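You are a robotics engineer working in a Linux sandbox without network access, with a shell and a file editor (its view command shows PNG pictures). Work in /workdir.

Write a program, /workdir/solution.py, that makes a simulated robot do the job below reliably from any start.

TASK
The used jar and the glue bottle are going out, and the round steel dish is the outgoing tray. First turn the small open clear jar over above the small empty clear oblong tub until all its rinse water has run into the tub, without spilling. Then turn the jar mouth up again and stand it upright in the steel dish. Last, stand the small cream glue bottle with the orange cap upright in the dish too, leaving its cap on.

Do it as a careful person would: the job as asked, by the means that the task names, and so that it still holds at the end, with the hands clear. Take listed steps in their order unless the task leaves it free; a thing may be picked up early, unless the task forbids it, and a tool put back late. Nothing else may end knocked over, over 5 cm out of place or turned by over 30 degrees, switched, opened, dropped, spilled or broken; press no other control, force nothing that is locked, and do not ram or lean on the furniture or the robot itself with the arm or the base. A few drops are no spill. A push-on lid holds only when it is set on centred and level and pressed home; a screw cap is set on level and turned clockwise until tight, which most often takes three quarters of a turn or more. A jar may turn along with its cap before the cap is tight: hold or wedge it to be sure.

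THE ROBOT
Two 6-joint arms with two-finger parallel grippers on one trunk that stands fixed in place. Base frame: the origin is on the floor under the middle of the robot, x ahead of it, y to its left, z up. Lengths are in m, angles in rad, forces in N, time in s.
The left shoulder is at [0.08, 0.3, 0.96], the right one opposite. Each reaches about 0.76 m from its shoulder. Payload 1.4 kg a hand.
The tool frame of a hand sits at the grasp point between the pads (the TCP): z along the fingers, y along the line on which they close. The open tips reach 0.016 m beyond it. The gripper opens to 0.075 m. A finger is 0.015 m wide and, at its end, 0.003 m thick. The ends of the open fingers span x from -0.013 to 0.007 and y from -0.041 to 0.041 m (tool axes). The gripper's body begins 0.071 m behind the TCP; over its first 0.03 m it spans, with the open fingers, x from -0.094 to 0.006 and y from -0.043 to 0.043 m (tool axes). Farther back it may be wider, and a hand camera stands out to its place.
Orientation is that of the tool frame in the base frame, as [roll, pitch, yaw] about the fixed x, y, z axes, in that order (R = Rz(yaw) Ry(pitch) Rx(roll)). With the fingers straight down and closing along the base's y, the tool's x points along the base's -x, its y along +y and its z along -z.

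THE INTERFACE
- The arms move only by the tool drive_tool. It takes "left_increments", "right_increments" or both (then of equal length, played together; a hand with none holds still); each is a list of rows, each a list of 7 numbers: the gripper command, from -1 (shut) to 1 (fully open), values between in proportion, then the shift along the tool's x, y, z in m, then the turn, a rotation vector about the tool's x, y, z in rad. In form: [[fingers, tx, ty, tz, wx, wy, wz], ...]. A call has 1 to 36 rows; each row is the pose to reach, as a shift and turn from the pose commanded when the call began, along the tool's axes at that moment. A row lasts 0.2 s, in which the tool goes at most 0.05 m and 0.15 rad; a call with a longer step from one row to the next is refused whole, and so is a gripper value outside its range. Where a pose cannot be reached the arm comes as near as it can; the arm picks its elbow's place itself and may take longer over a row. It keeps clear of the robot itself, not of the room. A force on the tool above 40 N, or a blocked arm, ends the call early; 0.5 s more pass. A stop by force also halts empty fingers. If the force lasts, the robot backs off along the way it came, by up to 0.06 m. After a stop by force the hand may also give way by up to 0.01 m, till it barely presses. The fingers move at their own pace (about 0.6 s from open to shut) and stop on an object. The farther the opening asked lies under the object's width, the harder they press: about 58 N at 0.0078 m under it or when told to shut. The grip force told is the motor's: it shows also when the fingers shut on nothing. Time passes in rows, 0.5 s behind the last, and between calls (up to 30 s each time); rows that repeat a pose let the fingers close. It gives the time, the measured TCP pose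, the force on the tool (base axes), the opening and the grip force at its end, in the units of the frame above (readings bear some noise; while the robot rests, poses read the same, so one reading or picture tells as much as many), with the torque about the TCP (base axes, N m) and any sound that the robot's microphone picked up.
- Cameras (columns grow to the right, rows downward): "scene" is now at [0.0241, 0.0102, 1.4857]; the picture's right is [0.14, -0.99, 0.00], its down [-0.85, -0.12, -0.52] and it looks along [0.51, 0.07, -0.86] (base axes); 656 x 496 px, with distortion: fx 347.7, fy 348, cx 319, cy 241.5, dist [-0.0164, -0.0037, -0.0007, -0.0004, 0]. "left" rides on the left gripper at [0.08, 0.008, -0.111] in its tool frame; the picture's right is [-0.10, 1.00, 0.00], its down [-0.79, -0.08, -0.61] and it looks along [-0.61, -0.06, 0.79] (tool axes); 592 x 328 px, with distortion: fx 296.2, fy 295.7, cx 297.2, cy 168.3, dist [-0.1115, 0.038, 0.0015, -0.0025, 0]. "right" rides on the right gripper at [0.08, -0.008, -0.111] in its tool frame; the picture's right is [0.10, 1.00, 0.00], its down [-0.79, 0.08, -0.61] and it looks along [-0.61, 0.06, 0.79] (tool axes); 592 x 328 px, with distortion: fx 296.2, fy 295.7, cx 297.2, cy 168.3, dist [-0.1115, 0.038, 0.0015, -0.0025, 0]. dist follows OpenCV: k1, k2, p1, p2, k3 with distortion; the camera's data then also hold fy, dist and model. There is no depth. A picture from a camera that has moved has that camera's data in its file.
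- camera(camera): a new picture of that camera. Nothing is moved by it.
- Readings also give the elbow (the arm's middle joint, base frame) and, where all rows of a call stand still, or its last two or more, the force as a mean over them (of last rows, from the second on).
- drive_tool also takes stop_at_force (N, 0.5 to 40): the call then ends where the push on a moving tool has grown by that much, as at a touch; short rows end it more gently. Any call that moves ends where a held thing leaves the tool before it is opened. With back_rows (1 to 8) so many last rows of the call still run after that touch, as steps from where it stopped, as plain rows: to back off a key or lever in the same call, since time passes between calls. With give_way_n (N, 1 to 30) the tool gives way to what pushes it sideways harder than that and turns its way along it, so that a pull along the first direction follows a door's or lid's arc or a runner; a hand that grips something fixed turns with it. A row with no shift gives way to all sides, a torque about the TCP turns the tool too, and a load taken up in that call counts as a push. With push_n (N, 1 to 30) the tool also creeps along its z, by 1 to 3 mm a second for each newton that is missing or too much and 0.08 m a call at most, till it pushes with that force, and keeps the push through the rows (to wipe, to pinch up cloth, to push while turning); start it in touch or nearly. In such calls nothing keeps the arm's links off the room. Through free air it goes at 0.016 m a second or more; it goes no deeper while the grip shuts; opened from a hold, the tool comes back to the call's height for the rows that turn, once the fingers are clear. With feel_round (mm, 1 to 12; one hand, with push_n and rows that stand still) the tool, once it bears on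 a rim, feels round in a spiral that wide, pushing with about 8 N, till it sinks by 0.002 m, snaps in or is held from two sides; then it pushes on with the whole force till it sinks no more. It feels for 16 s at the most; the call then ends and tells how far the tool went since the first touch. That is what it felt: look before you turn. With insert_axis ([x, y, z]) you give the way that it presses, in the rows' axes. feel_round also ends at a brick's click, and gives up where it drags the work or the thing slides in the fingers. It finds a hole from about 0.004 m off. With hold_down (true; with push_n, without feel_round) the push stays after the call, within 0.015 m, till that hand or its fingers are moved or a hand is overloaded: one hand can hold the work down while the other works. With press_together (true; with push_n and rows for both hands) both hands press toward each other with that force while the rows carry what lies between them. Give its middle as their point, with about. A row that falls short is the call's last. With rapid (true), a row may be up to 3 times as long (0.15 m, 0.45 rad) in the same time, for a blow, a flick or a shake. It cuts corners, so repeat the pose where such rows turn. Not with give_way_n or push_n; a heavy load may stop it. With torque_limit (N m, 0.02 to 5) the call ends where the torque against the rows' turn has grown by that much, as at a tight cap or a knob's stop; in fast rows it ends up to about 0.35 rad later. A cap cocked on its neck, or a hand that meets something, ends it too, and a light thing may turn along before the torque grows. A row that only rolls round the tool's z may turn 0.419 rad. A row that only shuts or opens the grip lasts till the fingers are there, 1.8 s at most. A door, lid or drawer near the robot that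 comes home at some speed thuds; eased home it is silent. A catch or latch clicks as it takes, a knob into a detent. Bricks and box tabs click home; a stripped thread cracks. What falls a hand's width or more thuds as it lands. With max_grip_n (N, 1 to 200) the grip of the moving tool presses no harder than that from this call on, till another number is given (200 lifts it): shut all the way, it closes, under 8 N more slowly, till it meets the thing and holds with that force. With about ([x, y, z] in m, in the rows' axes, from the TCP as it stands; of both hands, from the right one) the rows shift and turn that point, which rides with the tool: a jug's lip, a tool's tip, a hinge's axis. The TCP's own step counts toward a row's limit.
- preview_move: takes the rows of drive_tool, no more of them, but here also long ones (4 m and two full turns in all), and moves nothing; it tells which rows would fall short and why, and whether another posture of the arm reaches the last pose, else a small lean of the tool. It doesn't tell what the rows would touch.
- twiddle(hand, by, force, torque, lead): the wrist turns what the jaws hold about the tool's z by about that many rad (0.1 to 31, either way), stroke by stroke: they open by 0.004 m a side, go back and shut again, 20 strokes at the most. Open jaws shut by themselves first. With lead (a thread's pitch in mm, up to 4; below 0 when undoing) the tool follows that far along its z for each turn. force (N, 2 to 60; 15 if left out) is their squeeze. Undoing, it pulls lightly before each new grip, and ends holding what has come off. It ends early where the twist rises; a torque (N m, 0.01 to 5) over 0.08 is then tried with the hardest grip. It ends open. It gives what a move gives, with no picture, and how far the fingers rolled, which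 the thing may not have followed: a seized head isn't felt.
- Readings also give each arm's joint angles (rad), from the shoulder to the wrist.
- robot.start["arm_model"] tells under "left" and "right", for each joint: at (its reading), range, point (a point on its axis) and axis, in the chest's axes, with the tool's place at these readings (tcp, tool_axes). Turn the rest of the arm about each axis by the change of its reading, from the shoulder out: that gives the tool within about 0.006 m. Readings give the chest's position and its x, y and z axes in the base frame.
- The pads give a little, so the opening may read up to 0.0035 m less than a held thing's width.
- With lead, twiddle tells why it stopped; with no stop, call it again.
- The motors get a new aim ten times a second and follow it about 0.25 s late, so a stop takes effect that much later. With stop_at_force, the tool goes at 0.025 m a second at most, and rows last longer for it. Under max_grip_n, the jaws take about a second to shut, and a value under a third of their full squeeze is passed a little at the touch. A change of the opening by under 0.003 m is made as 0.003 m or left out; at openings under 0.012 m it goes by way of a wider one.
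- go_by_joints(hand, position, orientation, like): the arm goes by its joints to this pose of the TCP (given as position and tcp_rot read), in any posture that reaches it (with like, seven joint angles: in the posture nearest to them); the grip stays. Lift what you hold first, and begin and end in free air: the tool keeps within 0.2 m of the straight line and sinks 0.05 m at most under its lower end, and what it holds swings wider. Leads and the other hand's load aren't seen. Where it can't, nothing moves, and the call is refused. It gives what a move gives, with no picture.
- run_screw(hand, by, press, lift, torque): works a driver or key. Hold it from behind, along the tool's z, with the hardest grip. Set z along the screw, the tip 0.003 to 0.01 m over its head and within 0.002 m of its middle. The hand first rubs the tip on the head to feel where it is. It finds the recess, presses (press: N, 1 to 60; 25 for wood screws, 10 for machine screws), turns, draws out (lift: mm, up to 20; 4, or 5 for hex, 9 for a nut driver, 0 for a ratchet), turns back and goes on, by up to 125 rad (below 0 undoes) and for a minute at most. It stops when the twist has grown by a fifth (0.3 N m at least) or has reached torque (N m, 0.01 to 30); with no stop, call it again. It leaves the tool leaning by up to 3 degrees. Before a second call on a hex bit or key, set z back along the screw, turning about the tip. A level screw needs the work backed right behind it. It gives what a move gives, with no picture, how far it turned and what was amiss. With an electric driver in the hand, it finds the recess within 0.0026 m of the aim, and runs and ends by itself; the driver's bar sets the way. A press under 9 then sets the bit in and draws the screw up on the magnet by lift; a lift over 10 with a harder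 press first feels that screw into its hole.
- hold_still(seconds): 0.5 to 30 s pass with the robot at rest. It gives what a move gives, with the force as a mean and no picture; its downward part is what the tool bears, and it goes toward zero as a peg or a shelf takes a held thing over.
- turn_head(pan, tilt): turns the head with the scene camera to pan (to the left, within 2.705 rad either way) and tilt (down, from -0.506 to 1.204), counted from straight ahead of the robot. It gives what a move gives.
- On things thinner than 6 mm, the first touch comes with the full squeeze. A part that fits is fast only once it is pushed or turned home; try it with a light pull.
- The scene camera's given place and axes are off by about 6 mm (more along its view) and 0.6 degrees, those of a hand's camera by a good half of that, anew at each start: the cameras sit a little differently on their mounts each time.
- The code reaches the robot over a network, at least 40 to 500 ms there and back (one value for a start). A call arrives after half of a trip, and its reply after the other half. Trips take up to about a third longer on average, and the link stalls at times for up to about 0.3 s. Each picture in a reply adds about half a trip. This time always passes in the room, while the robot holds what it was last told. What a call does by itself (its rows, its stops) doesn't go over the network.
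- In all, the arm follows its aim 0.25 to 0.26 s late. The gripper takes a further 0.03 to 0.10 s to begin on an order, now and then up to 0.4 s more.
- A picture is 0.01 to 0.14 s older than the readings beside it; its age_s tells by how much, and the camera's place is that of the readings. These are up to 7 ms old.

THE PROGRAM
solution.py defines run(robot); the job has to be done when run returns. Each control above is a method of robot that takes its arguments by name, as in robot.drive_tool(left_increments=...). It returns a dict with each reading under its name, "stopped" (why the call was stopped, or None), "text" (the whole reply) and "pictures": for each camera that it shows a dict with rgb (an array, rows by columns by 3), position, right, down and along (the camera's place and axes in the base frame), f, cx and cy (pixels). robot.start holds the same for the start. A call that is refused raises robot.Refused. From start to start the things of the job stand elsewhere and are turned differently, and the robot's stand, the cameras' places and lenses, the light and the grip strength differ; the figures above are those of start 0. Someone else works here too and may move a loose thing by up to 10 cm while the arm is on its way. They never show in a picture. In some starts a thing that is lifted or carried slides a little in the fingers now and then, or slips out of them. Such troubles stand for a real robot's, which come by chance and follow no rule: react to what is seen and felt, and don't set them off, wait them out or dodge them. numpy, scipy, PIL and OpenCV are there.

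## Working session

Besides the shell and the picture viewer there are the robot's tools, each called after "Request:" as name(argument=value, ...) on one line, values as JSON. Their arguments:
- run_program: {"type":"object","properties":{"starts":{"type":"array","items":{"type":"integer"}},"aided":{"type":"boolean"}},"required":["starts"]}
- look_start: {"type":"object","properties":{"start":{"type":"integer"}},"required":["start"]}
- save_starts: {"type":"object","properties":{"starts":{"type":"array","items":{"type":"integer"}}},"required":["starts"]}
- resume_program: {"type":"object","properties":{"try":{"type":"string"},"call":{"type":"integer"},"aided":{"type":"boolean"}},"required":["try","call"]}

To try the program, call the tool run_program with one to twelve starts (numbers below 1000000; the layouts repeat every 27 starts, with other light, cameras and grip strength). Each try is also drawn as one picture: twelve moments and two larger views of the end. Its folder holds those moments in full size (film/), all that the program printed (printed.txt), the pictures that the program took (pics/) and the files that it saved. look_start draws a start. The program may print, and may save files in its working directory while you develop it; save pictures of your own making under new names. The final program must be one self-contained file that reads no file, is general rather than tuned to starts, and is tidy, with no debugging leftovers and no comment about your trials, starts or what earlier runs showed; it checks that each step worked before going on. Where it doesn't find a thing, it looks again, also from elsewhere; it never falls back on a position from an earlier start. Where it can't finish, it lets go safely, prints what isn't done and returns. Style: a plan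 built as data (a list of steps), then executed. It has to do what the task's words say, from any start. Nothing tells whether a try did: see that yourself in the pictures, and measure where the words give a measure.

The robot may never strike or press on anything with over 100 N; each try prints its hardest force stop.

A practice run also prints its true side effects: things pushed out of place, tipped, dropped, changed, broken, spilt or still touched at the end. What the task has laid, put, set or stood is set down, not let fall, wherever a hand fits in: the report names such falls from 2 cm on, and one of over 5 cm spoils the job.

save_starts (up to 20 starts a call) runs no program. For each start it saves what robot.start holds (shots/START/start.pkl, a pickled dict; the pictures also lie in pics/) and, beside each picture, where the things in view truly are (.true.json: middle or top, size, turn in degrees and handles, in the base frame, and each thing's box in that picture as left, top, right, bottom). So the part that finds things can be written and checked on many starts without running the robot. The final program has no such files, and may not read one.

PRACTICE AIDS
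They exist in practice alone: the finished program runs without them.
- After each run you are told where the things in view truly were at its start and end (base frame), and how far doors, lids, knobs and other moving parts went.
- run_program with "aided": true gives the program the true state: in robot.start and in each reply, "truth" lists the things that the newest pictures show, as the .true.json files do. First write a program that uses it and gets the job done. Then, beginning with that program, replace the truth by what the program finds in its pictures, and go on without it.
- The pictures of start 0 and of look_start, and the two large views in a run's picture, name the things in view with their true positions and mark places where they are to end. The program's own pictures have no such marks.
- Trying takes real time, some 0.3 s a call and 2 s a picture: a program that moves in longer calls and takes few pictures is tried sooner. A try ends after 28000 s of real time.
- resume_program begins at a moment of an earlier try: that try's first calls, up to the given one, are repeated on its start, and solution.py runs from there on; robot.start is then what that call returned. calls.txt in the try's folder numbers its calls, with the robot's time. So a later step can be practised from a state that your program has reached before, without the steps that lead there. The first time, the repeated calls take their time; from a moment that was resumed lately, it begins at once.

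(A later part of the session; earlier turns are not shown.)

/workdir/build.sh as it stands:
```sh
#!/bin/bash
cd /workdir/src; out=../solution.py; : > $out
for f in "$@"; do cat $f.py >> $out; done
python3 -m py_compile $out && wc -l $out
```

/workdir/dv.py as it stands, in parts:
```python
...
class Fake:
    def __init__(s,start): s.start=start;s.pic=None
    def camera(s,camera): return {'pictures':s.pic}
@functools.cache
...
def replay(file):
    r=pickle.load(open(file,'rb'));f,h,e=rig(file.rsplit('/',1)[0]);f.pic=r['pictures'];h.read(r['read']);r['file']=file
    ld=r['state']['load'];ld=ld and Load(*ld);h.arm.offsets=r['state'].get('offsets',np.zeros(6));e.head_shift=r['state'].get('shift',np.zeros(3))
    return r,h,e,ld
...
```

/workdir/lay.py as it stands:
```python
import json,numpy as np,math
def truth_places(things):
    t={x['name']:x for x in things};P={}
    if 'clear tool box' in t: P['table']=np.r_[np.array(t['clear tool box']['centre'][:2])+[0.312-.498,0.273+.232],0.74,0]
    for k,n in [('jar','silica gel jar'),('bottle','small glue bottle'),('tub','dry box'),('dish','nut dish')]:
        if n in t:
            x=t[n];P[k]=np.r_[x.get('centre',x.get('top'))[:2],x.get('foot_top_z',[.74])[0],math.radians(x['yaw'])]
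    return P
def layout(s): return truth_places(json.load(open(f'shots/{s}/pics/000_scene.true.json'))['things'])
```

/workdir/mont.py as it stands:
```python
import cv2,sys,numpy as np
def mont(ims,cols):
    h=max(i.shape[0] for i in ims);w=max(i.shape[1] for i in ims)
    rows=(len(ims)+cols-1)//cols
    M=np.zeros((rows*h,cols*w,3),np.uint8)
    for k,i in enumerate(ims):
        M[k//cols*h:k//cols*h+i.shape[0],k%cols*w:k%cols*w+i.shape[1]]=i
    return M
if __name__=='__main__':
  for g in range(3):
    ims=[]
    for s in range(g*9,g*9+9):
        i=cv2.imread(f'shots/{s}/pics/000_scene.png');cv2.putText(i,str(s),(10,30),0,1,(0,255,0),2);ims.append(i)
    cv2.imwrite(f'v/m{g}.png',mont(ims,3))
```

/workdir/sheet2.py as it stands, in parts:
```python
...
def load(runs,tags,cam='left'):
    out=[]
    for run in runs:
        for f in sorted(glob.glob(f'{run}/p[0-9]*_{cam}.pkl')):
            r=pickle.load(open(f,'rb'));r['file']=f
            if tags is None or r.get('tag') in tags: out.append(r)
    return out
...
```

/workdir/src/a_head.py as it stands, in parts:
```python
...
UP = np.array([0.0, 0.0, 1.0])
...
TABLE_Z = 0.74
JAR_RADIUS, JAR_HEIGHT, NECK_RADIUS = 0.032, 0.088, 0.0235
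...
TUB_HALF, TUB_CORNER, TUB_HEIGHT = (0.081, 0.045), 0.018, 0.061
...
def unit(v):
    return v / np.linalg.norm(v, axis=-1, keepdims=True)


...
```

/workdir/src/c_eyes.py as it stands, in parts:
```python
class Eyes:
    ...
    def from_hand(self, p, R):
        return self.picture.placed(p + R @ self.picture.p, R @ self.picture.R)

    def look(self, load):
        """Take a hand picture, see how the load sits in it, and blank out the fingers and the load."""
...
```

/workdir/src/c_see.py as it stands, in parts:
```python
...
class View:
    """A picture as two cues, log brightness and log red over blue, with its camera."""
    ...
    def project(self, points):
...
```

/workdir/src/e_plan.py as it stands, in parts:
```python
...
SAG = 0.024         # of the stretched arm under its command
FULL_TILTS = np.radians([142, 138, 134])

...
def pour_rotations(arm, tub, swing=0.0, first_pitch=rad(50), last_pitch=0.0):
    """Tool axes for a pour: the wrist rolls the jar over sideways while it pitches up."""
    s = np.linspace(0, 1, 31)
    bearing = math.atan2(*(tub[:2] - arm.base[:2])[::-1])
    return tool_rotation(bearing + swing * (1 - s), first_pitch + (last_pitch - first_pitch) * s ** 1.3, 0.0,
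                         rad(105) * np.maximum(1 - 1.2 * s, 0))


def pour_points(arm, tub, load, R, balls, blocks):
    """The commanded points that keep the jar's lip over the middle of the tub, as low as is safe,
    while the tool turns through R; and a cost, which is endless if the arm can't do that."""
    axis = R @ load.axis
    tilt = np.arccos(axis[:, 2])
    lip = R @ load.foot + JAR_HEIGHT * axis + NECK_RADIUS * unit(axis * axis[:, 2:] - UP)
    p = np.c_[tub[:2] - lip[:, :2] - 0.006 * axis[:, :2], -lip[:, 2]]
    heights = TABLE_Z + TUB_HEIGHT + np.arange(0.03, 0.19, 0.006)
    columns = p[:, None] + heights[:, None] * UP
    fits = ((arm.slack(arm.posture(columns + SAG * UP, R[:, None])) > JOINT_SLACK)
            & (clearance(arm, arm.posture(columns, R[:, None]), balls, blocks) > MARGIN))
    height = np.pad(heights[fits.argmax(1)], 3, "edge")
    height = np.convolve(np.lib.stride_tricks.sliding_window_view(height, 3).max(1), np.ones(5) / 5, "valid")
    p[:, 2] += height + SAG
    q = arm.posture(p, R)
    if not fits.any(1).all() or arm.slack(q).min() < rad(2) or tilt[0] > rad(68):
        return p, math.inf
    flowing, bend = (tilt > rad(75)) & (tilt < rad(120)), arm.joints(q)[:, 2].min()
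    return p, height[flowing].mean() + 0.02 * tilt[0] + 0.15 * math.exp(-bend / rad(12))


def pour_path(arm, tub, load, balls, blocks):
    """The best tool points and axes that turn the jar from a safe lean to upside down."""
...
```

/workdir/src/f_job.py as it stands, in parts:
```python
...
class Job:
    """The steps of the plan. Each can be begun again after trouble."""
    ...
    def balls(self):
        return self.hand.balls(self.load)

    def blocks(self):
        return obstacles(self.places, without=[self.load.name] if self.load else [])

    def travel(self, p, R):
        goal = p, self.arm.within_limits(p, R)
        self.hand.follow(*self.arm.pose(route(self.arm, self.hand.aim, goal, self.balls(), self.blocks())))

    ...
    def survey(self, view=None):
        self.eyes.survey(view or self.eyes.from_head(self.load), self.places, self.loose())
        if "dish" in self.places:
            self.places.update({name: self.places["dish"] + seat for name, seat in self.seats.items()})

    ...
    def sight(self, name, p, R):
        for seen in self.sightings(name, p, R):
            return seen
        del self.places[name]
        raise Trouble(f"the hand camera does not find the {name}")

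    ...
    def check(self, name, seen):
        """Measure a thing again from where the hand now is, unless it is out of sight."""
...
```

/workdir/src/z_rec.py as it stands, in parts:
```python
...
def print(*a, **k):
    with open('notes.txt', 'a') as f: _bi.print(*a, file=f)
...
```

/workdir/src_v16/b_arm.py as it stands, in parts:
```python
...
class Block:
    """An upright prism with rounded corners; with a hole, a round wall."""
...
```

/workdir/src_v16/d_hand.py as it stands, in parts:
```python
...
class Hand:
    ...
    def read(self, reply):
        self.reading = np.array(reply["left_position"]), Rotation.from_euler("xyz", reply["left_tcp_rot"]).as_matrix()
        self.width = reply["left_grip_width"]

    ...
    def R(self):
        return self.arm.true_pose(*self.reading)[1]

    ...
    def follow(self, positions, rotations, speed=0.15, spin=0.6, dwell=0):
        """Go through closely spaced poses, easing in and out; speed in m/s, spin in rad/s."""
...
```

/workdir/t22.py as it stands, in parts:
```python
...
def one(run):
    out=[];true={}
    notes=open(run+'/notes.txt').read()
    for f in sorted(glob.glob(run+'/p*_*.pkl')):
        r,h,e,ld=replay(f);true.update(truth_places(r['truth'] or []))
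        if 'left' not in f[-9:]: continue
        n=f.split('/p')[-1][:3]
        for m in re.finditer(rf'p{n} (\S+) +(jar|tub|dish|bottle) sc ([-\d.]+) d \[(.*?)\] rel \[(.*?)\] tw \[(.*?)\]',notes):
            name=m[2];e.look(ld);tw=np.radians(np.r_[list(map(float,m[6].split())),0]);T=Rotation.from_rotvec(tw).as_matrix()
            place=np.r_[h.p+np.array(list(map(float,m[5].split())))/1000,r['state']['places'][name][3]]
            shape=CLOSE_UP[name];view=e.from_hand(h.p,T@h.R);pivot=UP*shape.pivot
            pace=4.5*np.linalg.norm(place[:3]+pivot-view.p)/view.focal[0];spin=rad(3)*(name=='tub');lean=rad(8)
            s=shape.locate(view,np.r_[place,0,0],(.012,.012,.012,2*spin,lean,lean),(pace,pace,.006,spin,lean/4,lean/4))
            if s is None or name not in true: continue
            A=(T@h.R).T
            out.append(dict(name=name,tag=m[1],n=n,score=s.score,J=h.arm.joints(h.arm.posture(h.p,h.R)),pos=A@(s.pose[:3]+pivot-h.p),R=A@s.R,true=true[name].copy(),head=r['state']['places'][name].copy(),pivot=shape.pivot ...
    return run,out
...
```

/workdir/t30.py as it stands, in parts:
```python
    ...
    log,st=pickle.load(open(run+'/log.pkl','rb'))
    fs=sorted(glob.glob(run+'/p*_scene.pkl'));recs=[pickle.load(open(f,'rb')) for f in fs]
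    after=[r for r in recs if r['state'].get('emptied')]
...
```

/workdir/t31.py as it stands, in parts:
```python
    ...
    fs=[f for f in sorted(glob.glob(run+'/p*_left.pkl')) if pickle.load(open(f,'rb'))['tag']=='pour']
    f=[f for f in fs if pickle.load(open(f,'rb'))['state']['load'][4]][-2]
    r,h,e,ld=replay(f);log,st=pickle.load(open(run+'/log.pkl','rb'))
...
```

```bash
cd /workdir; cat > src/y_exp.py <<'E'


SPIN = 0.35
def _exp(self):
    tub = self.places["tub"]
    seen = self.sight("tub", tub[:3] + 0.17 * UP, pour_rotations(self.arm, tub)[0])
    tub = (seen + self.places["tub"]) / 2 + (0.0, 0.12, 0, 0)
    points, rotations = pour_path(self.arm, tub, self.load, self.balls(), self.blocks() + [Block(tub, TUB_HALF, TABLE_Z + TUB_HEIGHT, tub[3], TUB_CORNER)])
    self.travel(points[0], rotations[0])
    self.eyes.look(self.load)
    print('aim', tub)
    self.hand.follow(points, rotations, spin=SPIN, dwell=15)
    self.hand.follow(points[::-1], rotations[::-1])
    self.travel(*self.home)
    self.survey()
Job.pour = _exp
_exp.__name__ = 'pour'
PLAN = PLAN[:3]
E
./build.sh a_head b_arm c_see c_shapes d_hand c_eyes e_plan f_job y_exp z_rec
```

```text
1365 ../solution.py
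```

Request:
run_program(starts=[116], aided=true)

```text
start 116: the program ran to its end; ended at 59 s after 32 calls; force stops 0; side effects: spilled 40 ml or g; bead jar is still touched; something was spilt; picture: runs/020_start116/film.png
truly, at the start (base frame, m): silica gel jar middle [0.488, 0.161, 0.784], turned -174.0 degrees; dry box middle [0.568, -0.068, 0.77], turned -112.0 degrees; nut dish top [0.365, -0.068, 0.754], turned 119.0 degrees; small glue bottle middle [0.429, 0.087, 0.795], turned -27.0 degrees; grey note card middle [0.383, -0.285, 0.84], its own corners [[0.317, -0.262, 0.746], [0.441, -0.249, 0.744], [0.448, -0.303, 0.937], [0.324, -0.315, 0.938]], 31% lying open; duct tape roll middle [0.4, -0.328, 0.824], turned 0.0 degrees; parts leaflet middle [0.443, -0.253, 0.849], its own corners [[0.311, -0.235, 0.744], [0.511, -0.343, 0.744], [0.515, -0.344, 0.954], [0.311, -0.225, 0.954]], 6% lying open; bubble mailer middle [0.443, -0.208, 0.894], its own corners [[0.344, -0.215, 0.744], [0.542, -0.215, 0.744], [0.542, -0.215, 1.044], [0.344, -0.215, 1.044]], 3% lying open; clear tool box middle [0.448, -0.282, 0.805], turned -90.0 degrees; near blue lid flap middle [0.452, -0.413, 0.841], turned to 222.0 degrees (shut 0.0, open 222.0); rear blue lid flap middle [0.444, -0.175, 0.83], turned to 258.0 degrees (shut 0.0, open 258.0); glue bottle cap middle [0.429, 0.087, 0.842], turned -27.0 degrees; white gauge strip middle [0.418, -0.447, 0.741], its own corners [[0.382, -0.475, 0.74], [0.463, -0.439, 0.74], [0.454, -0.419, 0.74], [0.373, -0.455, 0.74]], 100% lying open; steel parts dish middle [0.365, -0.068, 0.761], turned 119.0 degrees; nozzle pack middle [0.628, 0.128, 0.749], turned -8.0 degrees; big laptop escape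 key middle [0.504, -0.549, 0.76], slid to -0.0 (shut 0.0, open 0.002)
truly, at the end (base frame, m): silica gel jar middle [0.42, 0.295, 0.913], turned 105.0 degrees; dry box middle [0.568, -0.068, 0.77], turned -112.0 degrees; nut dish top [0.365, -0.068, 0.754], turned 119.0 degrees; small glue bottle middle [0.429, 0.087, 0.795], turned -27.0 degrees; grey note card middle [0.383, -0.285, 0.84], its own corners [[0.317, -0.262, 0.746], [0.441, -0.249, 0.744], [0.448, -0.303, 0.937], [0.324, -0.315, 0.938]], 31% lying open; duct tape roll middle [0.4, -0.328, 0.824], turned 0.0 degrees; parts leaflet middle [0.443, -0.253, 0.849], its own corners [[0.311, -0.235, 0.744], [0.511, -0.343, 0.744], [0.515, -0.344, 0.954], [0.311, -0.225, 0.954]], 6% lying open; bubble mailer middle [0.443, -0.208, 0.894], its own corners [[0.344, -0.215, 0.744], [0.542, -0.215, 0.744], [0.542, -0.215, 1.044], [0.344, -0.215, 1.044]], 3% lying open; clear tool box middle [0.448, -0.282, 0.805], turned -90.0 degrees; near blue lid flap middle [0.452, -0.413, 0.841], turned to 222.0 degrees (shut 0.0, open 222.0); rear blue lid flap middle [0.444, -0.175, 0.83], turned to 258.0 degrees (shut 0.0, open 258.0); white gauge strip middle [0.418, -0.447, 0.741], its own corners [[0.382, -0.475, 0.74], [0.463, -0.439, 0.74], [0.454, -0.419, 0.74], [0.373, -0.455, 0.74]], 100% lying open; glue bottle cap middle [0.429, 0.087, 0.842], turned -27.0 degrees; steel parts dish middle [0.365, -0.068, 0.761], turned 119.0 degrees; big laptop escape key middle [0.504, -0.549, 0.76], slid to -0.0 (shut 0.0, open 0.002); nozzle pack middle [0.628, 0.128, 0.749], turned -8.0 degrees
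truly, parts that move: near blue lid flap turns from 0 (shut) to 222 (open) degrees: 222 at the start, 222 to 222 on the way, 222 at the end; rear blue lid flap turns from 0 (shut) to 258 (open) degrees: 258 at the start, 258 to 258 on the way, 258 at the end; big laptop escape key slides from 0 (shut) to 2 (open) mm: -0 at the start, -0 to -0 on the way, -0 at the end; small printer start button slides from 0 (shut) to 2 (open) mm: -0 at the start, -0 to -0 on the way, -0 at the end
```

```bash
cd /workdir; cat > t32.py <<'E'
from dv import *
import re
ims=[]
for run in sum([sorted(glob.glob('runs/'+g)) for g in sys.argv[1].split(',')],[]):
    r=pickle.load(open(sorted(glob.glob(run+'/p*_scene.pkl'))[-1],'rb'))
    c=np.array(re.search(r'aim \[(.*)\]',open(run+'/notes.txt').read()).group(1).split(),float)
    v=View(r['pictures']['scene']);v.p=v.p+r['state']['shift']
    g=np.stack(np.meshgrid(np.linspace(.1,-.1,400),np.linspace(.1,-.1,400),indexing='ij'),-1)
    P=np.dstack([g+c[:2]+(-.02,0),np.full(g.shape[:2],.74)]);uv=v.project(P.reshape(-1,3)).reshape(400,400,2).astype(np.float32)
    im=cv2.convertScaleAbs(cv2.remap(r['pictures']['scene']['rgb'][...,::-1].copy(),uv[...,0],uv[...,1],cv2.INTER_CUBIC),alpha=1.3)
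    for rr in (2,40,80,120,160): cv2.circle(im,(200,160),rr,(0,255,0),1)
    cv2.putText(im,run[5:],(2,10),0,.4,(0,255,255),1);ims.append(im)
cv2.imwrite('v/a.png',mont(ims,min(3,len(ims))))
E
python3 t32.py '020_*'
```

```text
(no output)
```

View /workdir/v/a.png

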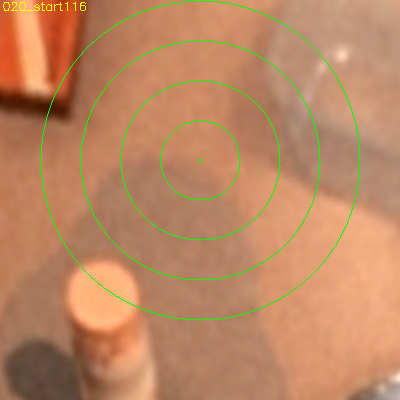

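```bash
cd /workdir; sed -i 's/np.linspace(.1,-.1,400)/np.linspace(.15,-.15,400)/g; s/(-.02,0)/(-.06,0)/; s/for rr in (2,40,80,120,160): cv2.circle(im,(200,160)/for rr in (1,27,53,80,107,133): cv2.circle(im,(200,120)/' t32.py; sed -i "s/^SPIN = .*/SPIN = 0.1/" src/y_exp.py; ./build.sh a_head b_arm c_see c_shapes d_hand c_eyes e_plan f_job y_exp z_rec; sed -i "s/load'\]\[4\]\]\[-2\]/load'][4]][int(sys.argv[2]) if len(sys.argv)>2 else -2]/" t31.py;  python3 t31.py 020_start116 -1 | head -14
```

```text
1365 ../solution.py
runs/020_start116 runs/020_start116/p010_left.pkl [0.568, -0.068, 0.77] -112.0
t 0.2 tilt 54 az 167 lip [ -2. 111. 136.]
t 0.8 tilt 64 az 165 lip [ -2. 111. 114.]
t 1.4 tilt 74 az 164 lip [ -1. 111.  85.]
t 2.0 tilt 83 az 163 lip [ -1. 110.  86.]
t 2.6 tilt 93 az 161 lip [ -1. 110. 104.]
t 3.2 tilt 102 az 160 lip [ -1. 110. 123.]
t 3.8 tilt 111 az 158 lip [ -2. 110. 141.]
t 4.4 tilt 119 az 155 lip [ -2. 110. 155.]
t 5.0 tilt 125 az 152 lip [ -2. 110. 165.]
t 5.6 tilt 131 az 147 lip [ -3. 110. 177.]
t 6.2 tilt 140 az 152 lip [ -3. 110. 201.]
t 6.8 tilt 142 az 153 lip [ -3. 111. 203.]
  lag [-1. -2. -2.]
```

Request:
run_program(starts=[116], aided=true)

```text
start 116: the program ran to its end; ended at 67 s after 28 calls; force stops 0; side effects: spilled 40 ml or g; bead jar is still touched; something was spilt; picture: runs/021_start116/film.png
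truly, at the start (base frame, m): silica gel jar middle [0.488, 0.161, 0.784], turned -174.0 degrees; dry box middle [0.568, -0.068, 0.77], turned -112.0 degrees; nut dish top [0.365, -0.068, 0.754], turned 119.0 degrees; small glue bottle middle [0.429, 0.087, 0.795], turned -27.0 degrees; grey note card middle [0.383, -0.285, 0.84], its own corners [[0.317, -0.262, 0.746], [0.441, -0.249, 0.744], [0.448, -0.303, 0.937], [0.324, -0.315, 0.938]], 31% lying open; duct tape roll middle [0.4, -0.328, 0.824], turned 0.0 degrees; parts leaflet middle [0.443, -0.253, 0.849], its own corners [[0.311, -0.235, 0.744], [0.511, -0.343, 0.744], [0.515, -0.344, 0.954], [0.311, -0.225, 0.954]], 6% lying open; bubble mailer middle [0.443, -0.208, 0.894], its own corners [[0.344, -0.215, 0.744], [0.542, -0.215, 0.744], [0.542, -0.215, 1.044], [0.344, -0.215, 1.044]], 3% lying open; clear tool box middle [0.448, -0.282, 0.805], turned -90.0 degrees; near blue lid flap middle [0.452, -0.413, 0.841], turned to 222.0 degrees (shut 0.0, open 222.0); rear blue lid flap middle [0.444, -0.175, 0.83], turned to 258.0 degrees (shut 0.0, open 258.0); glue bottle cap middle [0.429, 0.087, 0.842], turned -27.0 degrees; white gauge strip middle [0.418, -0.447, 0.741], its own corners [[0.382, -0.475, 0.74], [0.463, -0.439, 0.74], [0.454, -0.419, 0.74], [0.373, -0.455, 0.74]], 100% lying open; steel parts dish middle [0.365, -0.068, 0.761], turned 119.0 degrees; nozzle pack middle [0.628, 0.128, 0.749], turned -8.0 degrees; big laptop escape key middle [0.504, -0.549, 0.76], slid to -0.0 (shut 0.0, open 0.002)
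truly, at the end (base frame, m): silica gel jar middle [0.396, 0.294, 0.972], turned 104.0 degrees; dry box middle [0.568, -0.068, 0.77], turned -112.0 degrees; nut dish top [0.365, -0.068, 0.754], turned 119.0 degrees; small glue bottle middle [0.429, 0.087, 0.795], turned -27.0 degrees; grey note card middle [0.383, -0.285, 0.84], its own corners [[0.317, -0.262, 0.746], [0.441, -0.249, 0.744], [0.448, -0.303, 0.937], [0.324, -0.315, 0.938]], 31% lying open; duct tape roll middle [0.4, -0.328, 0.824], turned 0.0 degrees; parts leaflet middle [0.443, -0.253, 0.849], its own corners [[0.311, -0.235, 0.744], [0.511, -0.343, 0.744], [0.515, -0.344, 0.954], [0.311, -0.225, 0.954]], 6% lying open; bubble mailer middle [0.443, -0.208, 0.894], its own corners [[0.344, -0.215, 0.744], [0.542, -0.215, 0.744], [0.542, -0.215, 1.044], [0.344, -0.215, 1.044]], 3% lying open; clear tool box middle [0.448, -0.282, 0.805], turned -90.0 degrees; near blue lid flap middle [0.452, -0.413, 0.841], turned to 222.0 degrees (shut 0.0, open 222.0); rear blue lid flap middle [0.444, -0.175, 0.83], turned to 258.0 degrees (shut 0.0, open 258.0); white gauge strip middle [0.418, -0.447, 0.741], its own corners [[0.382, -0.475, 0.74], [0.463, -0.439, 0.74], [0.454, -0.419, 0.74], [0.373, -0.455, 0.74]], 100% lying open; glue bottle cap middle [0.429, 0.087, 0.842], turned -27.0 degrees; steel parts dish middle [0.365, -0.068, 0.761], turned 119.0 degrees; big laptop escape key middle [0.504, -0.549, 0.76], slid to -0.0 (shut 0.0, open 0.002); nozzle pack middle [0.628, 0.128, 0.749], turned -8.0 degrees
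truly, parts that move: near blue lid flap turns from 0 (shut) to 222 (open) degrees: 222 at the start, 222 to 222 on the way, 222 at the end; rear blue lid flap turns from 0 (shut) to 258 (open) degrees: 258 at the start, 258 to 258 on the way, 258 at the end; big laptop escape key slides from 0 (shut) to 2 (open) mm: -0 at the start, -0 to -0 on the way, -0 at the end; small printer start button slides from 0 (shut) to 2 (open) mm: -0 at the start, -0 to -0 on the way, -0 at the end; small printer arm slides from 6 (shut) to -130 (open) mm: -0 at the start, -0 to -0 on the way, -0 at the end; small printer head slides from -90 (shut) to 20 (open) mm: 0 at the start, 0 to 0 on the way, 0 at the end
```

```bash
cd /workdir; python3 t32.py '020_*,021_*'; python3 t31.py 021_start116 -1 | awk 'NR%2==0' | head -14
```

```text
t 0.2 tilt 49 az 173 lip [ -0. 112. 190.]
t 1.4 tilt 54 az 172 lip [ -0. 111. 187.]
t 2.6 tilt 59 az 171 lip [  0. 111. 187.]
t 3.8 tilt 64 az 170 lip [  0. 111. 189.]
t 5.0 tilt 70 az 169 lip [  0. 111. 192.]
t 6.2 tilt 75 az 168 lip [  1. 111. 190.]
  lag [ 0. -3. 17.]
t 8.0 tilt 83 az 166 lip [  1. 111. 178.]
t 9.2 tilt 88 az 165 lip [  1. 111. 162.]
t 10.4 tilt 93 az 164 lip [  1. 110. 132.]
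t 11.6 tilt 98 az 163 lip [  1. 110. 109.]
t 12.8 tilt 103 az 161 lip [  1. 110.  94.]
t 14.0 tilt 108 az 160 lip [  0. 110.  96.]
```

View /workdir/v/a.png

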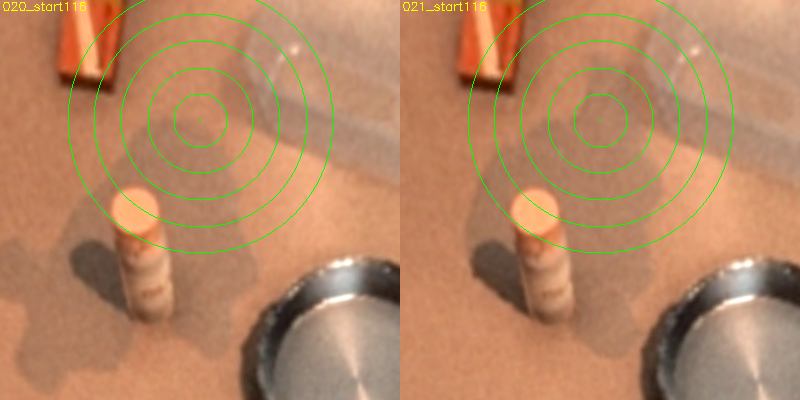

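```bash
cd /workdir; cat > src/y_exp.py <<'E'


def _exp(self):
    tub = self.places["tub"]
    seen = self.sight("tub", tub[:3] + 0.17 * UP, pour_rotations(self.arm, tub)[0])
    tub = (seen + self.places["tub"]) / 2 + (0.02, 0.0, 0, 0)
    points, rotations = pour_path(self.arm, tub, self.load, self.balls(), self.blocks())
    self.travel(points[0], rotations[0])
    self.eyes.look(self.load)
    print('aim', tub)
    tilt = np.degrees(np.arccos((rotations @ self.load.axis)[:, 2]))
    k0 = 0
    for t in (72, 80, 88, 96, 104, 112, 120, 128, 137):
        k = int(np.argmax(tilt >= t)) + 1
        if k <= k0: continue
        self.hand.follow(points[k0:k], rotations[k0:k], spin=0.35)
        k0 = k
        self.robot.camera(camera='left'); self.robot.camera(camera='scene')
    self.hand.follow(points[::-1], rotations[::-1])
    self.travel(*self.home)
    self.survey()
Job.pour = _exp
_exp.__name__ = 'pour'
PLAN = PLAN[:3]
E
./build.sh a_head b_arm c_see c_shapes d_hand c_eyes e_plan f_job y_exp z_rec
```

```text
1371 ../solution.py
```

Request:
run_program(starts=[116], aided=true)

```text
start 116: the program ran to its end; ended at 57 s after 52 calls; force stops 0; side effects: bead jar is still touched; picture: runs/022_start116/film.png
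truly, at the start (base frame, m): silica gel jar middle [0.488, 0.161, 0.784], turned -174.0 degrees; dry box middle [0.568, -0.068, 0.77], turned -112.0 degrees; nut dish top [0.365, -0.068, 0.754], turned 119.0 degrees; small glue bottle middle [0.429, 0.087, 0.795], turned -27.0 degrees; grey note card middle [0.383, -0.285, 0.84], its own corners [[0.317, -0.262, 0.746], [0.441, -0.249, 0.744], [0.448, -0.303, 0.937], [0.324, -0.315, 0.938]], 31% lying open; duct tape roll middle [0.4, -0.328, 0.824], turned 0.0 degrees; parts leaflet middle [0.443, -0.253, 0.849], its own corners [[0.311, -0.235, 0.744], [0.511, -0.343, 0.744], [0.515, -0.344, 0.954], [0.311, -0.225, 0.954]], 6% lying open; bubble mailer middle [0.443, -0.208, 0.894], its own corners [[0.344, -0.215, 0.744], [0.542, -0.215, 0.744], [0.542, -0.215, 1.044], [0.344, -0.215, 1.044]], 3% lying open; clear tool box middle [0.448, -0.282, 0.805], turned -90.0 degrees; near blue lid flap middle [0.452, -0.413, 0.841], turned to 222.0 degrees (shut 0.0, open 222.0); rear blue lid flap middle [0.444, -0.175, 0.83], turned to 258.0 degrees (shut 0.0, open 258.0); glue bottle cap middle [0.429, 0.087, 0.842], turned -27.0 degrees; white gauge strip middle [0.418, -0.447, 0.741], its own corners [[0.382, -0.475, 0.74], [0.463, -0.439, 0.74], [0.454, -0.419, 0.74], [0.373, -0.455, 0.74]], 100% lying open; steel parts dish middle [0.365, -0.068, 0.761], turned 119.0 degrees; nozzle pack middle [0.628, 0.128, 0.749], turned -8.0 degrees; big laptop escape key middle [0.504, -0.549, 0.76], slid to -0.0 (shut 0.0, open 0.002)
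truly, at the end (base frame, m): silica gel jar middle [0.402, 0.295, 0.968], turned 100.0 degrees; dry box middle [0.568, -0.068, 0.77], turned -111.0 degrees; nut dish top [0.365, -0.068, 0.754], turned 119.0 degrees; small glue bottle middle [0.429, 0.087, 0.795], turned -27.0 degrees; grey note card middle [0.383, -0.285, 0.84], its own corners [[0.317, -0.262, 0.746], [0.441, -0.249, 0.744], [0.448, -0.303, 0.937], [0.324, -0.315, 0.938]], 31% lying open; duct tape roll middle [0.4, -0.328, 0.824], turned 0.0 degrees; parts leaflet middle [0.443, -0.253, 0.849], its own corners [[0.311, -0.235, 0.744], [0.511, -0.343, 0.744], [0.515, -0.344, 0.954], [0.311, -0.225, 0.954]], 6% lying open; bubble mailer middle [0.443, -0.208, 0.894], its own corners [[0.344, -0.215, 0.744], [0.542, -0.215, 0.744], [0.542, -0.215, 1.044], [0.344, -0.215, 1.044]], 3% lying open; clear tool box middle [0.448, -0.282, 0.805], turned -90.0 degrees; near blue lid flap middle [0.452, -0.413, 0.841], turned to 222.0 degrees (shut 0.0, open 222.0); rear blue lid flap middle [0.444, -0.175, 0.83], turned to 258.0 degrees (shut 0.0, open 258.0); white gauge strip middle [0.418, -0.447, 0.741], its own corners [[0.382, -0.475, 0.74], [0.463, -0.439, 0.74], [0.454, -0.419, 0.74], [0.373, -0.455, 0.74]], 100% lying open; glue bottle cap middle [0.429, 0.087, 0.842], turned -27.0 degrees; steel parts dish middle [0.365, -0.068, 0.761], turned 119.0 degrees; big laptop escape key middle [0.504, -0.549, 0.76], slid to -0.0 (shut 0.0, open 0.002); nozzle pack middle [0.628, 0.128, 0.749], turned -8.0 degrees
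truly, parts that move: near blue lid flap turns from 0 (shut) to 222 (open) degrees: 222 at the start, 222 to 222 on the way, 222 at the end; rear blue lid flap turns from 0 (shut) to 258 (open) degrees: 258 at the start, 258 to 258 on the way, 258 at the end; big laptop escape key slides from 0 (shut) to 2 (open) mm: -0 at the start, -0 to -0 on the way, -0 at the end; small printer start button slides from 0 (shut) to 2 (open) mm: -0 at the start, -0 to -0 on the way, -0 at the end; small printer arm slides from 6 (shut) to -130 (open) mm: -0 at the start, -0 to -0 on the way, -0 at the end; small printer head slides from -90 (shut) to 20 (open) mm: 0 at the start, 0 to 0 on the way, 0 at the end
```

```bash
cd /workdir; cat > t33.py <<'E'
from dv import *
run=sys.argv[1];ims=[];sc=[]
for f in sorted(glob.glob(run+'/p*.pkl')):
    r=pickle.load(open(f,'rb'))
    if r['tag']!='pour': continue
    T={t['name']:t for t in r['truth']};tl=T.get('silica gel jar',{}).get('tilt')
    if 'left' in r['pictures']:
        im=r['pictures']['left']['rgb'][...,::-1].copy()[:, 130:480];cv2.putText(im,f'{tl}',(2,14),0,.5,(0,255,255),1);ims.append(im)
    else:
        im=cv2.resize(r['pictures']['scene']['rgb'][110:240,330:460,::-1],None,fx=2.7,fy=2.7,interpolation=cv2.INTER_CUBIC);cv2.putText(im,f'{tl}',(2,14),0,.5,(0,255,255),1);sc.append(im)
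cv2.imwrite('v/a.png',mont(ims[1:9],4));cv2.imwrite('v/b.png',mont(sc[:8],4))
E
python3 t33.py runs/022_start116
```

```text
(no output)
```

View /workdir/v/a.png

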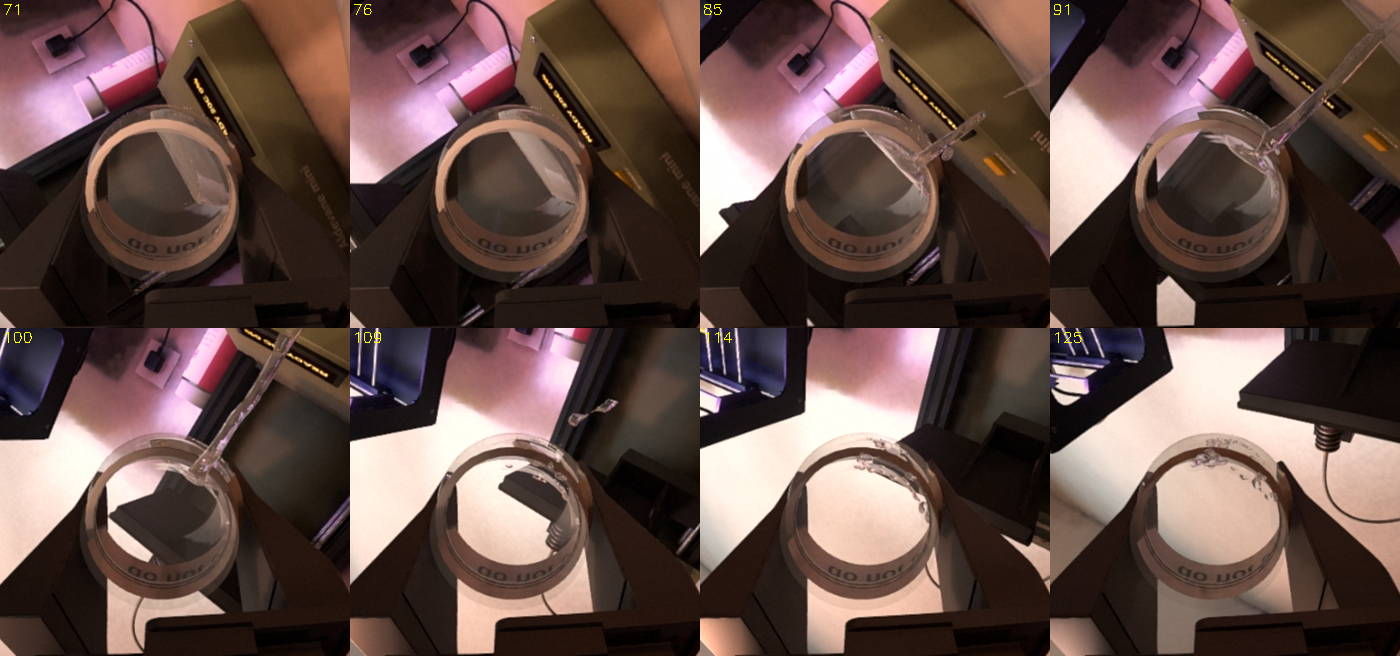

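View /workdir/v/b.png

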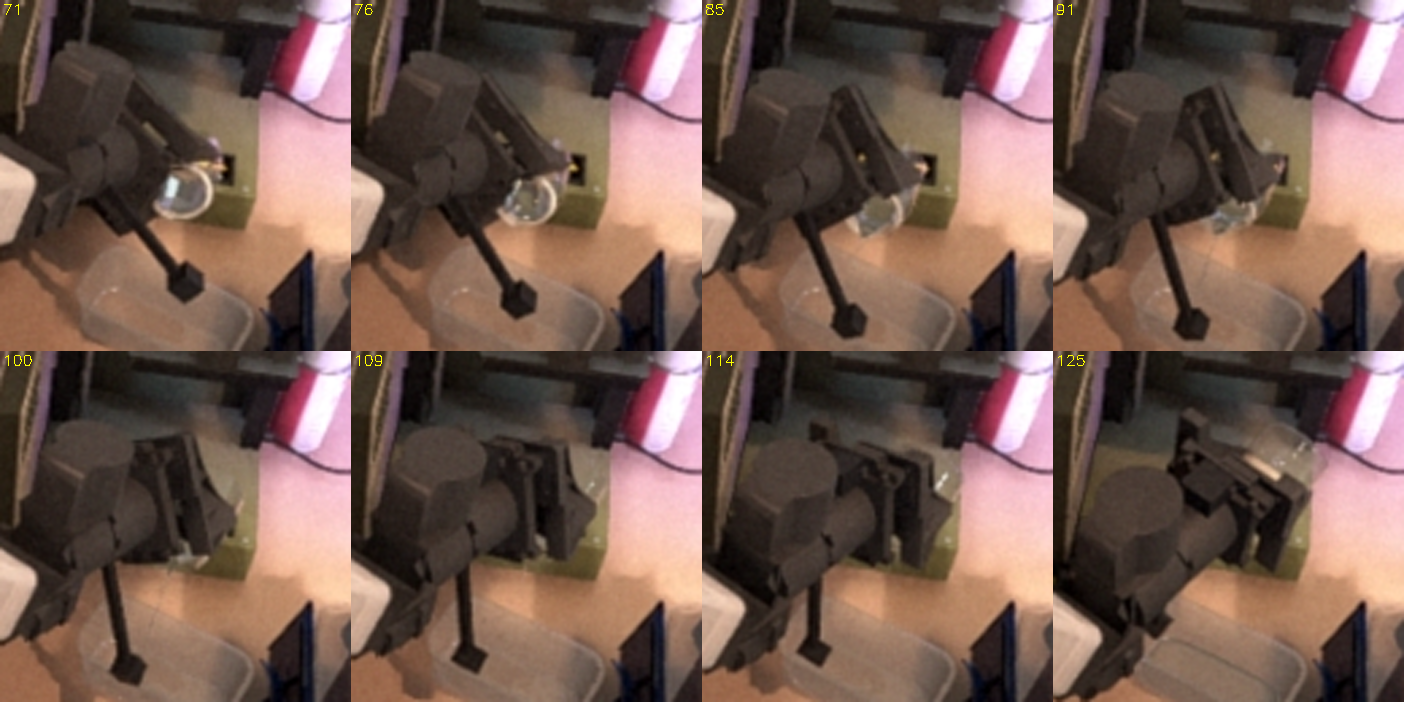

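```bash
cd /workdir; cat > t34.py <<'E'
from dv import *
run=sys.argv[1];ims=[]
for f in sorted(glob.glob(run+'/p*.pkl')):
    r=pickle.load(open(f,'rb'))
    if r['tag']!='pour': continue
    T={t['name']:t for t in r['truth']};j=T.get('silica gel jar',{});tl=j.get('tilt',0)
    if not 83<tl<105: continue
    r,h,e,ld=replay(f);ax=h.R@ld.axis
    lip=h.p+h.R@ld.foot+JAR_HEIGHT*ax+.021*unit(ax*ax[2]-UP)
    print(tl,np.degrees(np.arccos(ax[2])),lip,'centre est',h.p+h.R@ld.foot+.044*ax,j['centre'])
    if 'left' in r['pictures']:
        e.look(None);v=e.from_hand(h.p,h.R);pic=r['pictures']['left'];x0,y0,x1,y1,s=300,0,470,170,2.7
    else:
        pic=r['pictures']['scene'];v=View(pic);v.p=v.p+r['state']['shift'];x0,y0,x1,y1,s=360,175,430,245,6.5
        lip=lip+j['centre']-(h.p+h.R@ld.foot+.044*ax)
    im=cv2.resize(cv2.convertScaleAbs(pic['rgb'][y0:y1,x0:x1,::-1],alpha=1.4),None,fx=s,fy=s,interpolation=cv2.INTER_CUBIC)
    for vel,col in ((0,(255,0,0)),(.2,(0,255,0)),(.4,(0,0,255))):
        t=np.linspace(0,.17,12)[:,None];P=lip+vel*t*unit(ax*(1,1,0))-4.9*t*t*UP
        for u in (v.project(P)-(x0,y0)+.5)*s-.5:
            if np.abs(u).max()<1e4: cv2.circle(im,tuple(np.round(u).astype(int).tolist()),1,col,-1)
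    cv2.putText(im,f'{tl}',(2,14),0,.5,(0,255,255),1);ims.append(im)
cv2.imwrite('v/a.png',mont(ims[::2]+ims[1::2],len(ims)//2))
E
python3 t34.py runs/022_start116
```

```text
85 87.1418047221963 [ 0.589 -0.059  0.867] centre est [ 0.633 -0.067  0.886] [0.645, -0.062, 0.87]
85 87.1418047221963 [ 0.589 -0.059  0.867] centre est [ 0.633 -0.067  0.886] [0.645, -0.062, 0.87]
91 93.46240624243791 [ 0.589 -0.059  0.871] centre est [ 0.631 -0.069  0.895] [0.642, -0.064, 0.879]
91 93.46240624243791 [ 0.589 -0.059  0.871] centre est [ 0.631 -0.069  0.895] [0.642, -0.064, 0.879]
100 102.92706857559406 [ 0.589 -0.06   0.888] centre est [ 0.625 -0.071  0.918] [0.638, -0.067, 0.903]
100 102.92706857559406 [ 0.589 -0.06   0.888] centre est [ 0.625 -0.071  0.918] [0.638, -0.067, 0.903]
```

View /workdir/v/a.png

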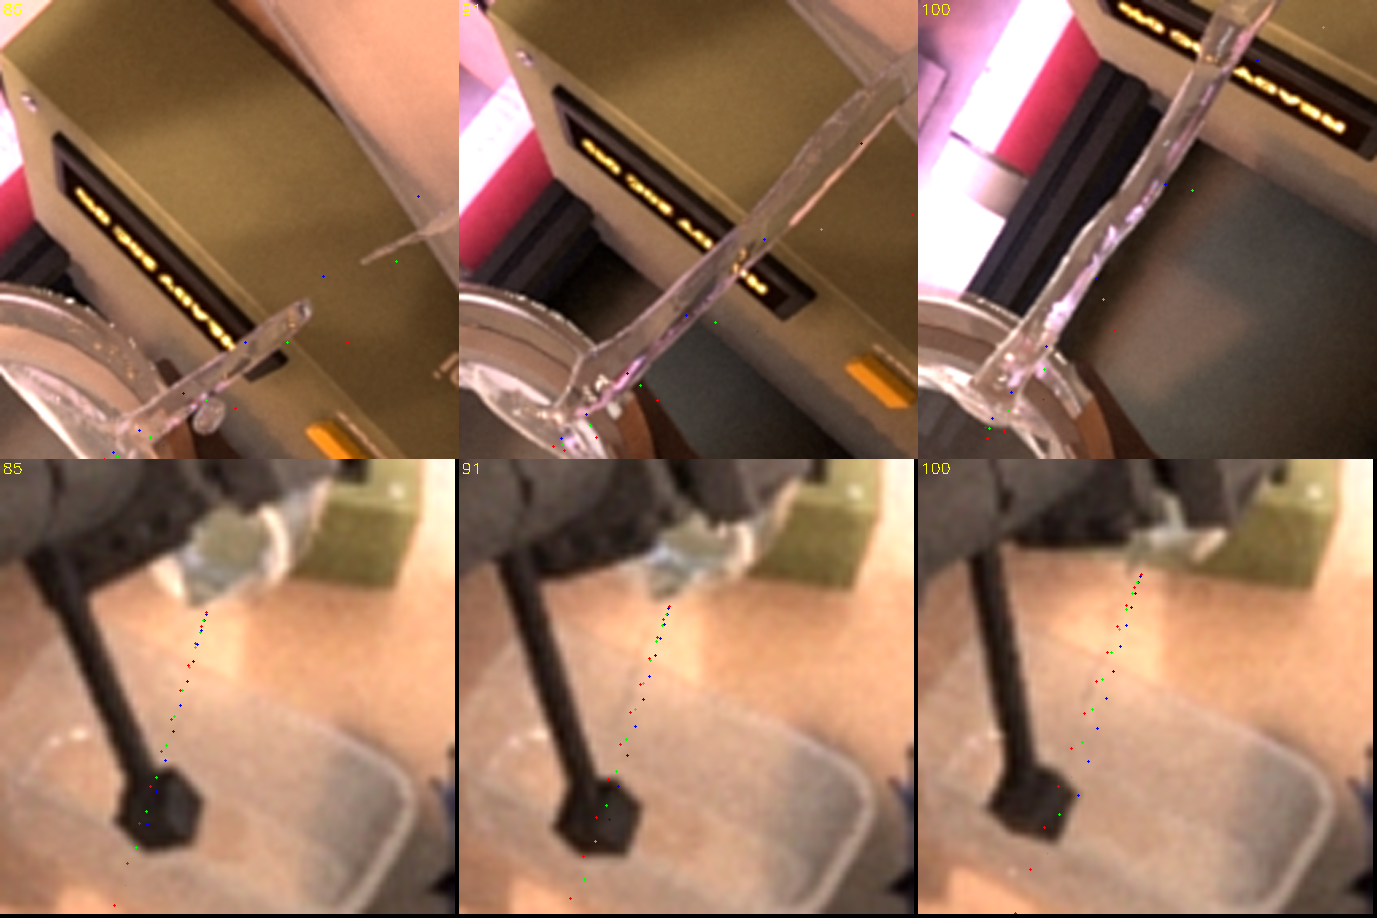

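```bash
cd /workdir; python3 - <<'E'
s=open('src/e_plan.py').read()
s=s.replace("0.006 * axis[:, :2]","THROW * axis[:, :2]").replace("FULL_TILTS = np","THROW = 0.02        # how far the stream carries beyond the lip\nFULL_TILTS = np")
open('src/e_plan.py','w').write(s)
E
cat > src/y_exp.py <<'E'


THROW, SPIN = -0.010, 0.12
def _exp(self):
    tub = self.places["tub"]
    seen = self.sight("tub", tub[:3] + 0.17 * UP, pour_rotations(self.arm, tub)[0])
    for _ in range(2):
        tub = (seen + self.places["tub"]) / 2
        points, rotations = pour_path(self.arm, tub, self.load, self.balls(), self.blocks())
        self.travel(points[0], rotations[0])
        seen = self.check("tub", seen)
    print('aim', tub, 'throw', THROW, 'spin', SPIN)
    self.hand.follow(points, rotations, spin=SPIN, dwell=5)
    self.robot.camera(camera='left')
    self.hand.follow(points[::-1], rotations[::-1])
    self.travel(*self.home)
    self.survey()
Job.pour = _exp
_exp.__name__ = 'pour'
PLAN = PLAN[:3]
E
cat > ex.sh <<'E'
sed -i "s/^THROW, SPIN = .*/THROW, SPIN = $1, $2/" src/y_exp.py; ./build.sh a_head b_arm c_see c_shapes d_hand c_eyes e_plan f_job y_exp z_rec
E
sh ex.sh -0.010 0.12
```

```text
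1368 ../solution.py
```

Request:
run_program(starts=[116], aided=true)

```text
start 116: the program ran to its end; ended at 70 s after 34 calls; force stops 0; side effects: bead jar tipped; bead jar is still touched; picture: runs/023_start116/film.png
truly, at the start (base frame, m): silica gel jar middle [0.488, 0.161, 0.784], turned -174.0 degrees; dry box middle [0.568, -0.068, 0.77], turned -112.0 degrees; nut dish top [0.365, -0.068, 0.754], turned 119.0 degrees; small glue bottle middle [0.429, 0.087, 0.795], turned -27.0 degrees; grey note card middle [0.383, -0.285, 0.84], its own corners [[0.317, -0.262, 0.746], [0.441, -0.249, 0.744], [0.448, -0.303, 0.937], [0.324, -0.315, 0.938]], 31% lying open; duct tape roll middle [0.4, -0.328, 0.824], turned 0.0 degrees; parts leaflet middle [0.443, -0.253, 0.849], its own corners [[0.311, -0.235, 0.744], [0.511, -0.343, 0.744], [0.515, -0.344, 0.954], [0.311, -0.225, 0.954]], 6% lying open; bubble mailer middle [0.443, -0.208, 0.894], its own corners [[0.344, -0.215, 0.744], [0.542, -0.215, 0.744], [0.542, -0.215, 1.044], [0.344, -0.215, 1.044]], 3% lying open; clear tool box middle [0.448, -0.282, 0.805], turned -90.0 degrees; near blue lid flap middle [0.452, -0.413, 0.841], turned to 222.0 degrees (shut 0.0, open 222.0); rear blue lid flap middle [0.444, -0.175, 0.83], turned to 258.0 degrees (shut 0.0, open 258.0); glue bottle cap middle [0.429, 0.087, 0.842], turned -27.0 degrees; white gauge strip middle [0.418, -0.447, 0.741], its own corners [[0.382, -0.475, 0.74], [0.463, -0.439, 0.74], [0.454, -0.419, 0.74], [0.373, -0.455, 0.74]], 100% lying open; steel parts dish middle [0.365, -0.068, 0.761], turned 119.0 degrees; nozzle pack middle [0.628, 0.128, 0.749], turned -8.0 degrees; big laptop escape key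 middle [0.504, -0.549, 0.76], slid to -0.0 (shut 0.0, open 0.002)
truly, at the end (base frame, m): silica gel jar middle [0.4, 0.295, 0.969], turned 103.0 degrees; dry box middle [0.568, -0.068, 0.77], turned -111.0 degrees; nut dish top [0.365, -0.068, 0.754], turned 119.0 degrees; small glue bottle middle [0.429, 0.087, 0.795], turned -27.0 degrees; grey note card middle [0.383, -0.285, 0.84], its own corners [[0.317, -0.262, 0.746], [0.441, -0.249, 0.744], [0.448, -0.303, 0.937], [0.324, -0.315, 0.938]], 31% lying open; duct tape roll middle [0.4, -0.328, 0.824], turned 0.0 degrees; parts leaflet middle [0.443, -0.253, 0.849], its own corners [[0.311, -0.235, 0.744], [0.511, -0.343, 0.744], [0.515, -0.344, 0.954], [0.311, -0.225, 0.954]], 6% lying open; bubble mailer middle [0.443, -0.208, 0.894], its own corners [[0.344, -0.215, 0.744], [0.542, -0.215, 0.744], [0.542, -0.215, 1.044], [0.344, -0.215, 1.044]], 3% lying open; clear tool box middle [0.448, -0.282, 0.805], turned -90.0 degrees; near blue lid flap middle [0.452, -0.413, 0.841], turned to 222.0 degrees (shut 0.0, open 222.0); rear blue lid flap middle [0.444, -0.175, 0.83], turned to 258.0 degrees (shut 0.0, open 258.0); white gauge strip middle [0.418, -0.447, 0.741], its own corners [[0.382, -0.475, 0.74], [0.463, -0.439, 0.74], [0.454, -0.419, 0.74], [0.373, -0.455, 0.74]], 100% lying open; glue bottle cap middle [0.429, 0.087, 0.842], turned -27.0 degrees; steel parts dish middle [0.365, -0.068, 0.761], turned 119.0 degrees; big laptop escape key middle [0.504, -0.549, 0.76], slid to -0.0 (shut 0.0, open 0.002); nozzle pack middle [0.628, 0.128, 0.749], turned -8.0 degrees
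truly, parts that move: near blue lid flap turns from 0 (shut) to 222 (open) degrees: 222 at the start, 222 to 222 on the way, 222 at the end; rear blue lid flap turns from 0 (shut) to 258 (open) degrees: 258 at the start, 258 to 258 on the way, 258 at the end; big laptop escape key slides from 0 (shut) to 2 (open) mm: -0 at the start, -0 to -0 on the way, -0 at the end; small printer start button slides from 0 (shut) to 2 (open) mm: -0 at the start, -0 to -0 on the way, -0 at the end; small printer arm slides from 6 (shut) to -130 (open) mm: -0 at the start, -0 to -0 on the way, -0 at the end; small printer head slides from -90 (shut) to 20 (open) mm: 0 at the start, 0 to 0 on the way, 0 at the end
```

```bash
cd /workdir; sh ex.sh 0.042 0.12
```

```text
1368 ../solution.py
```

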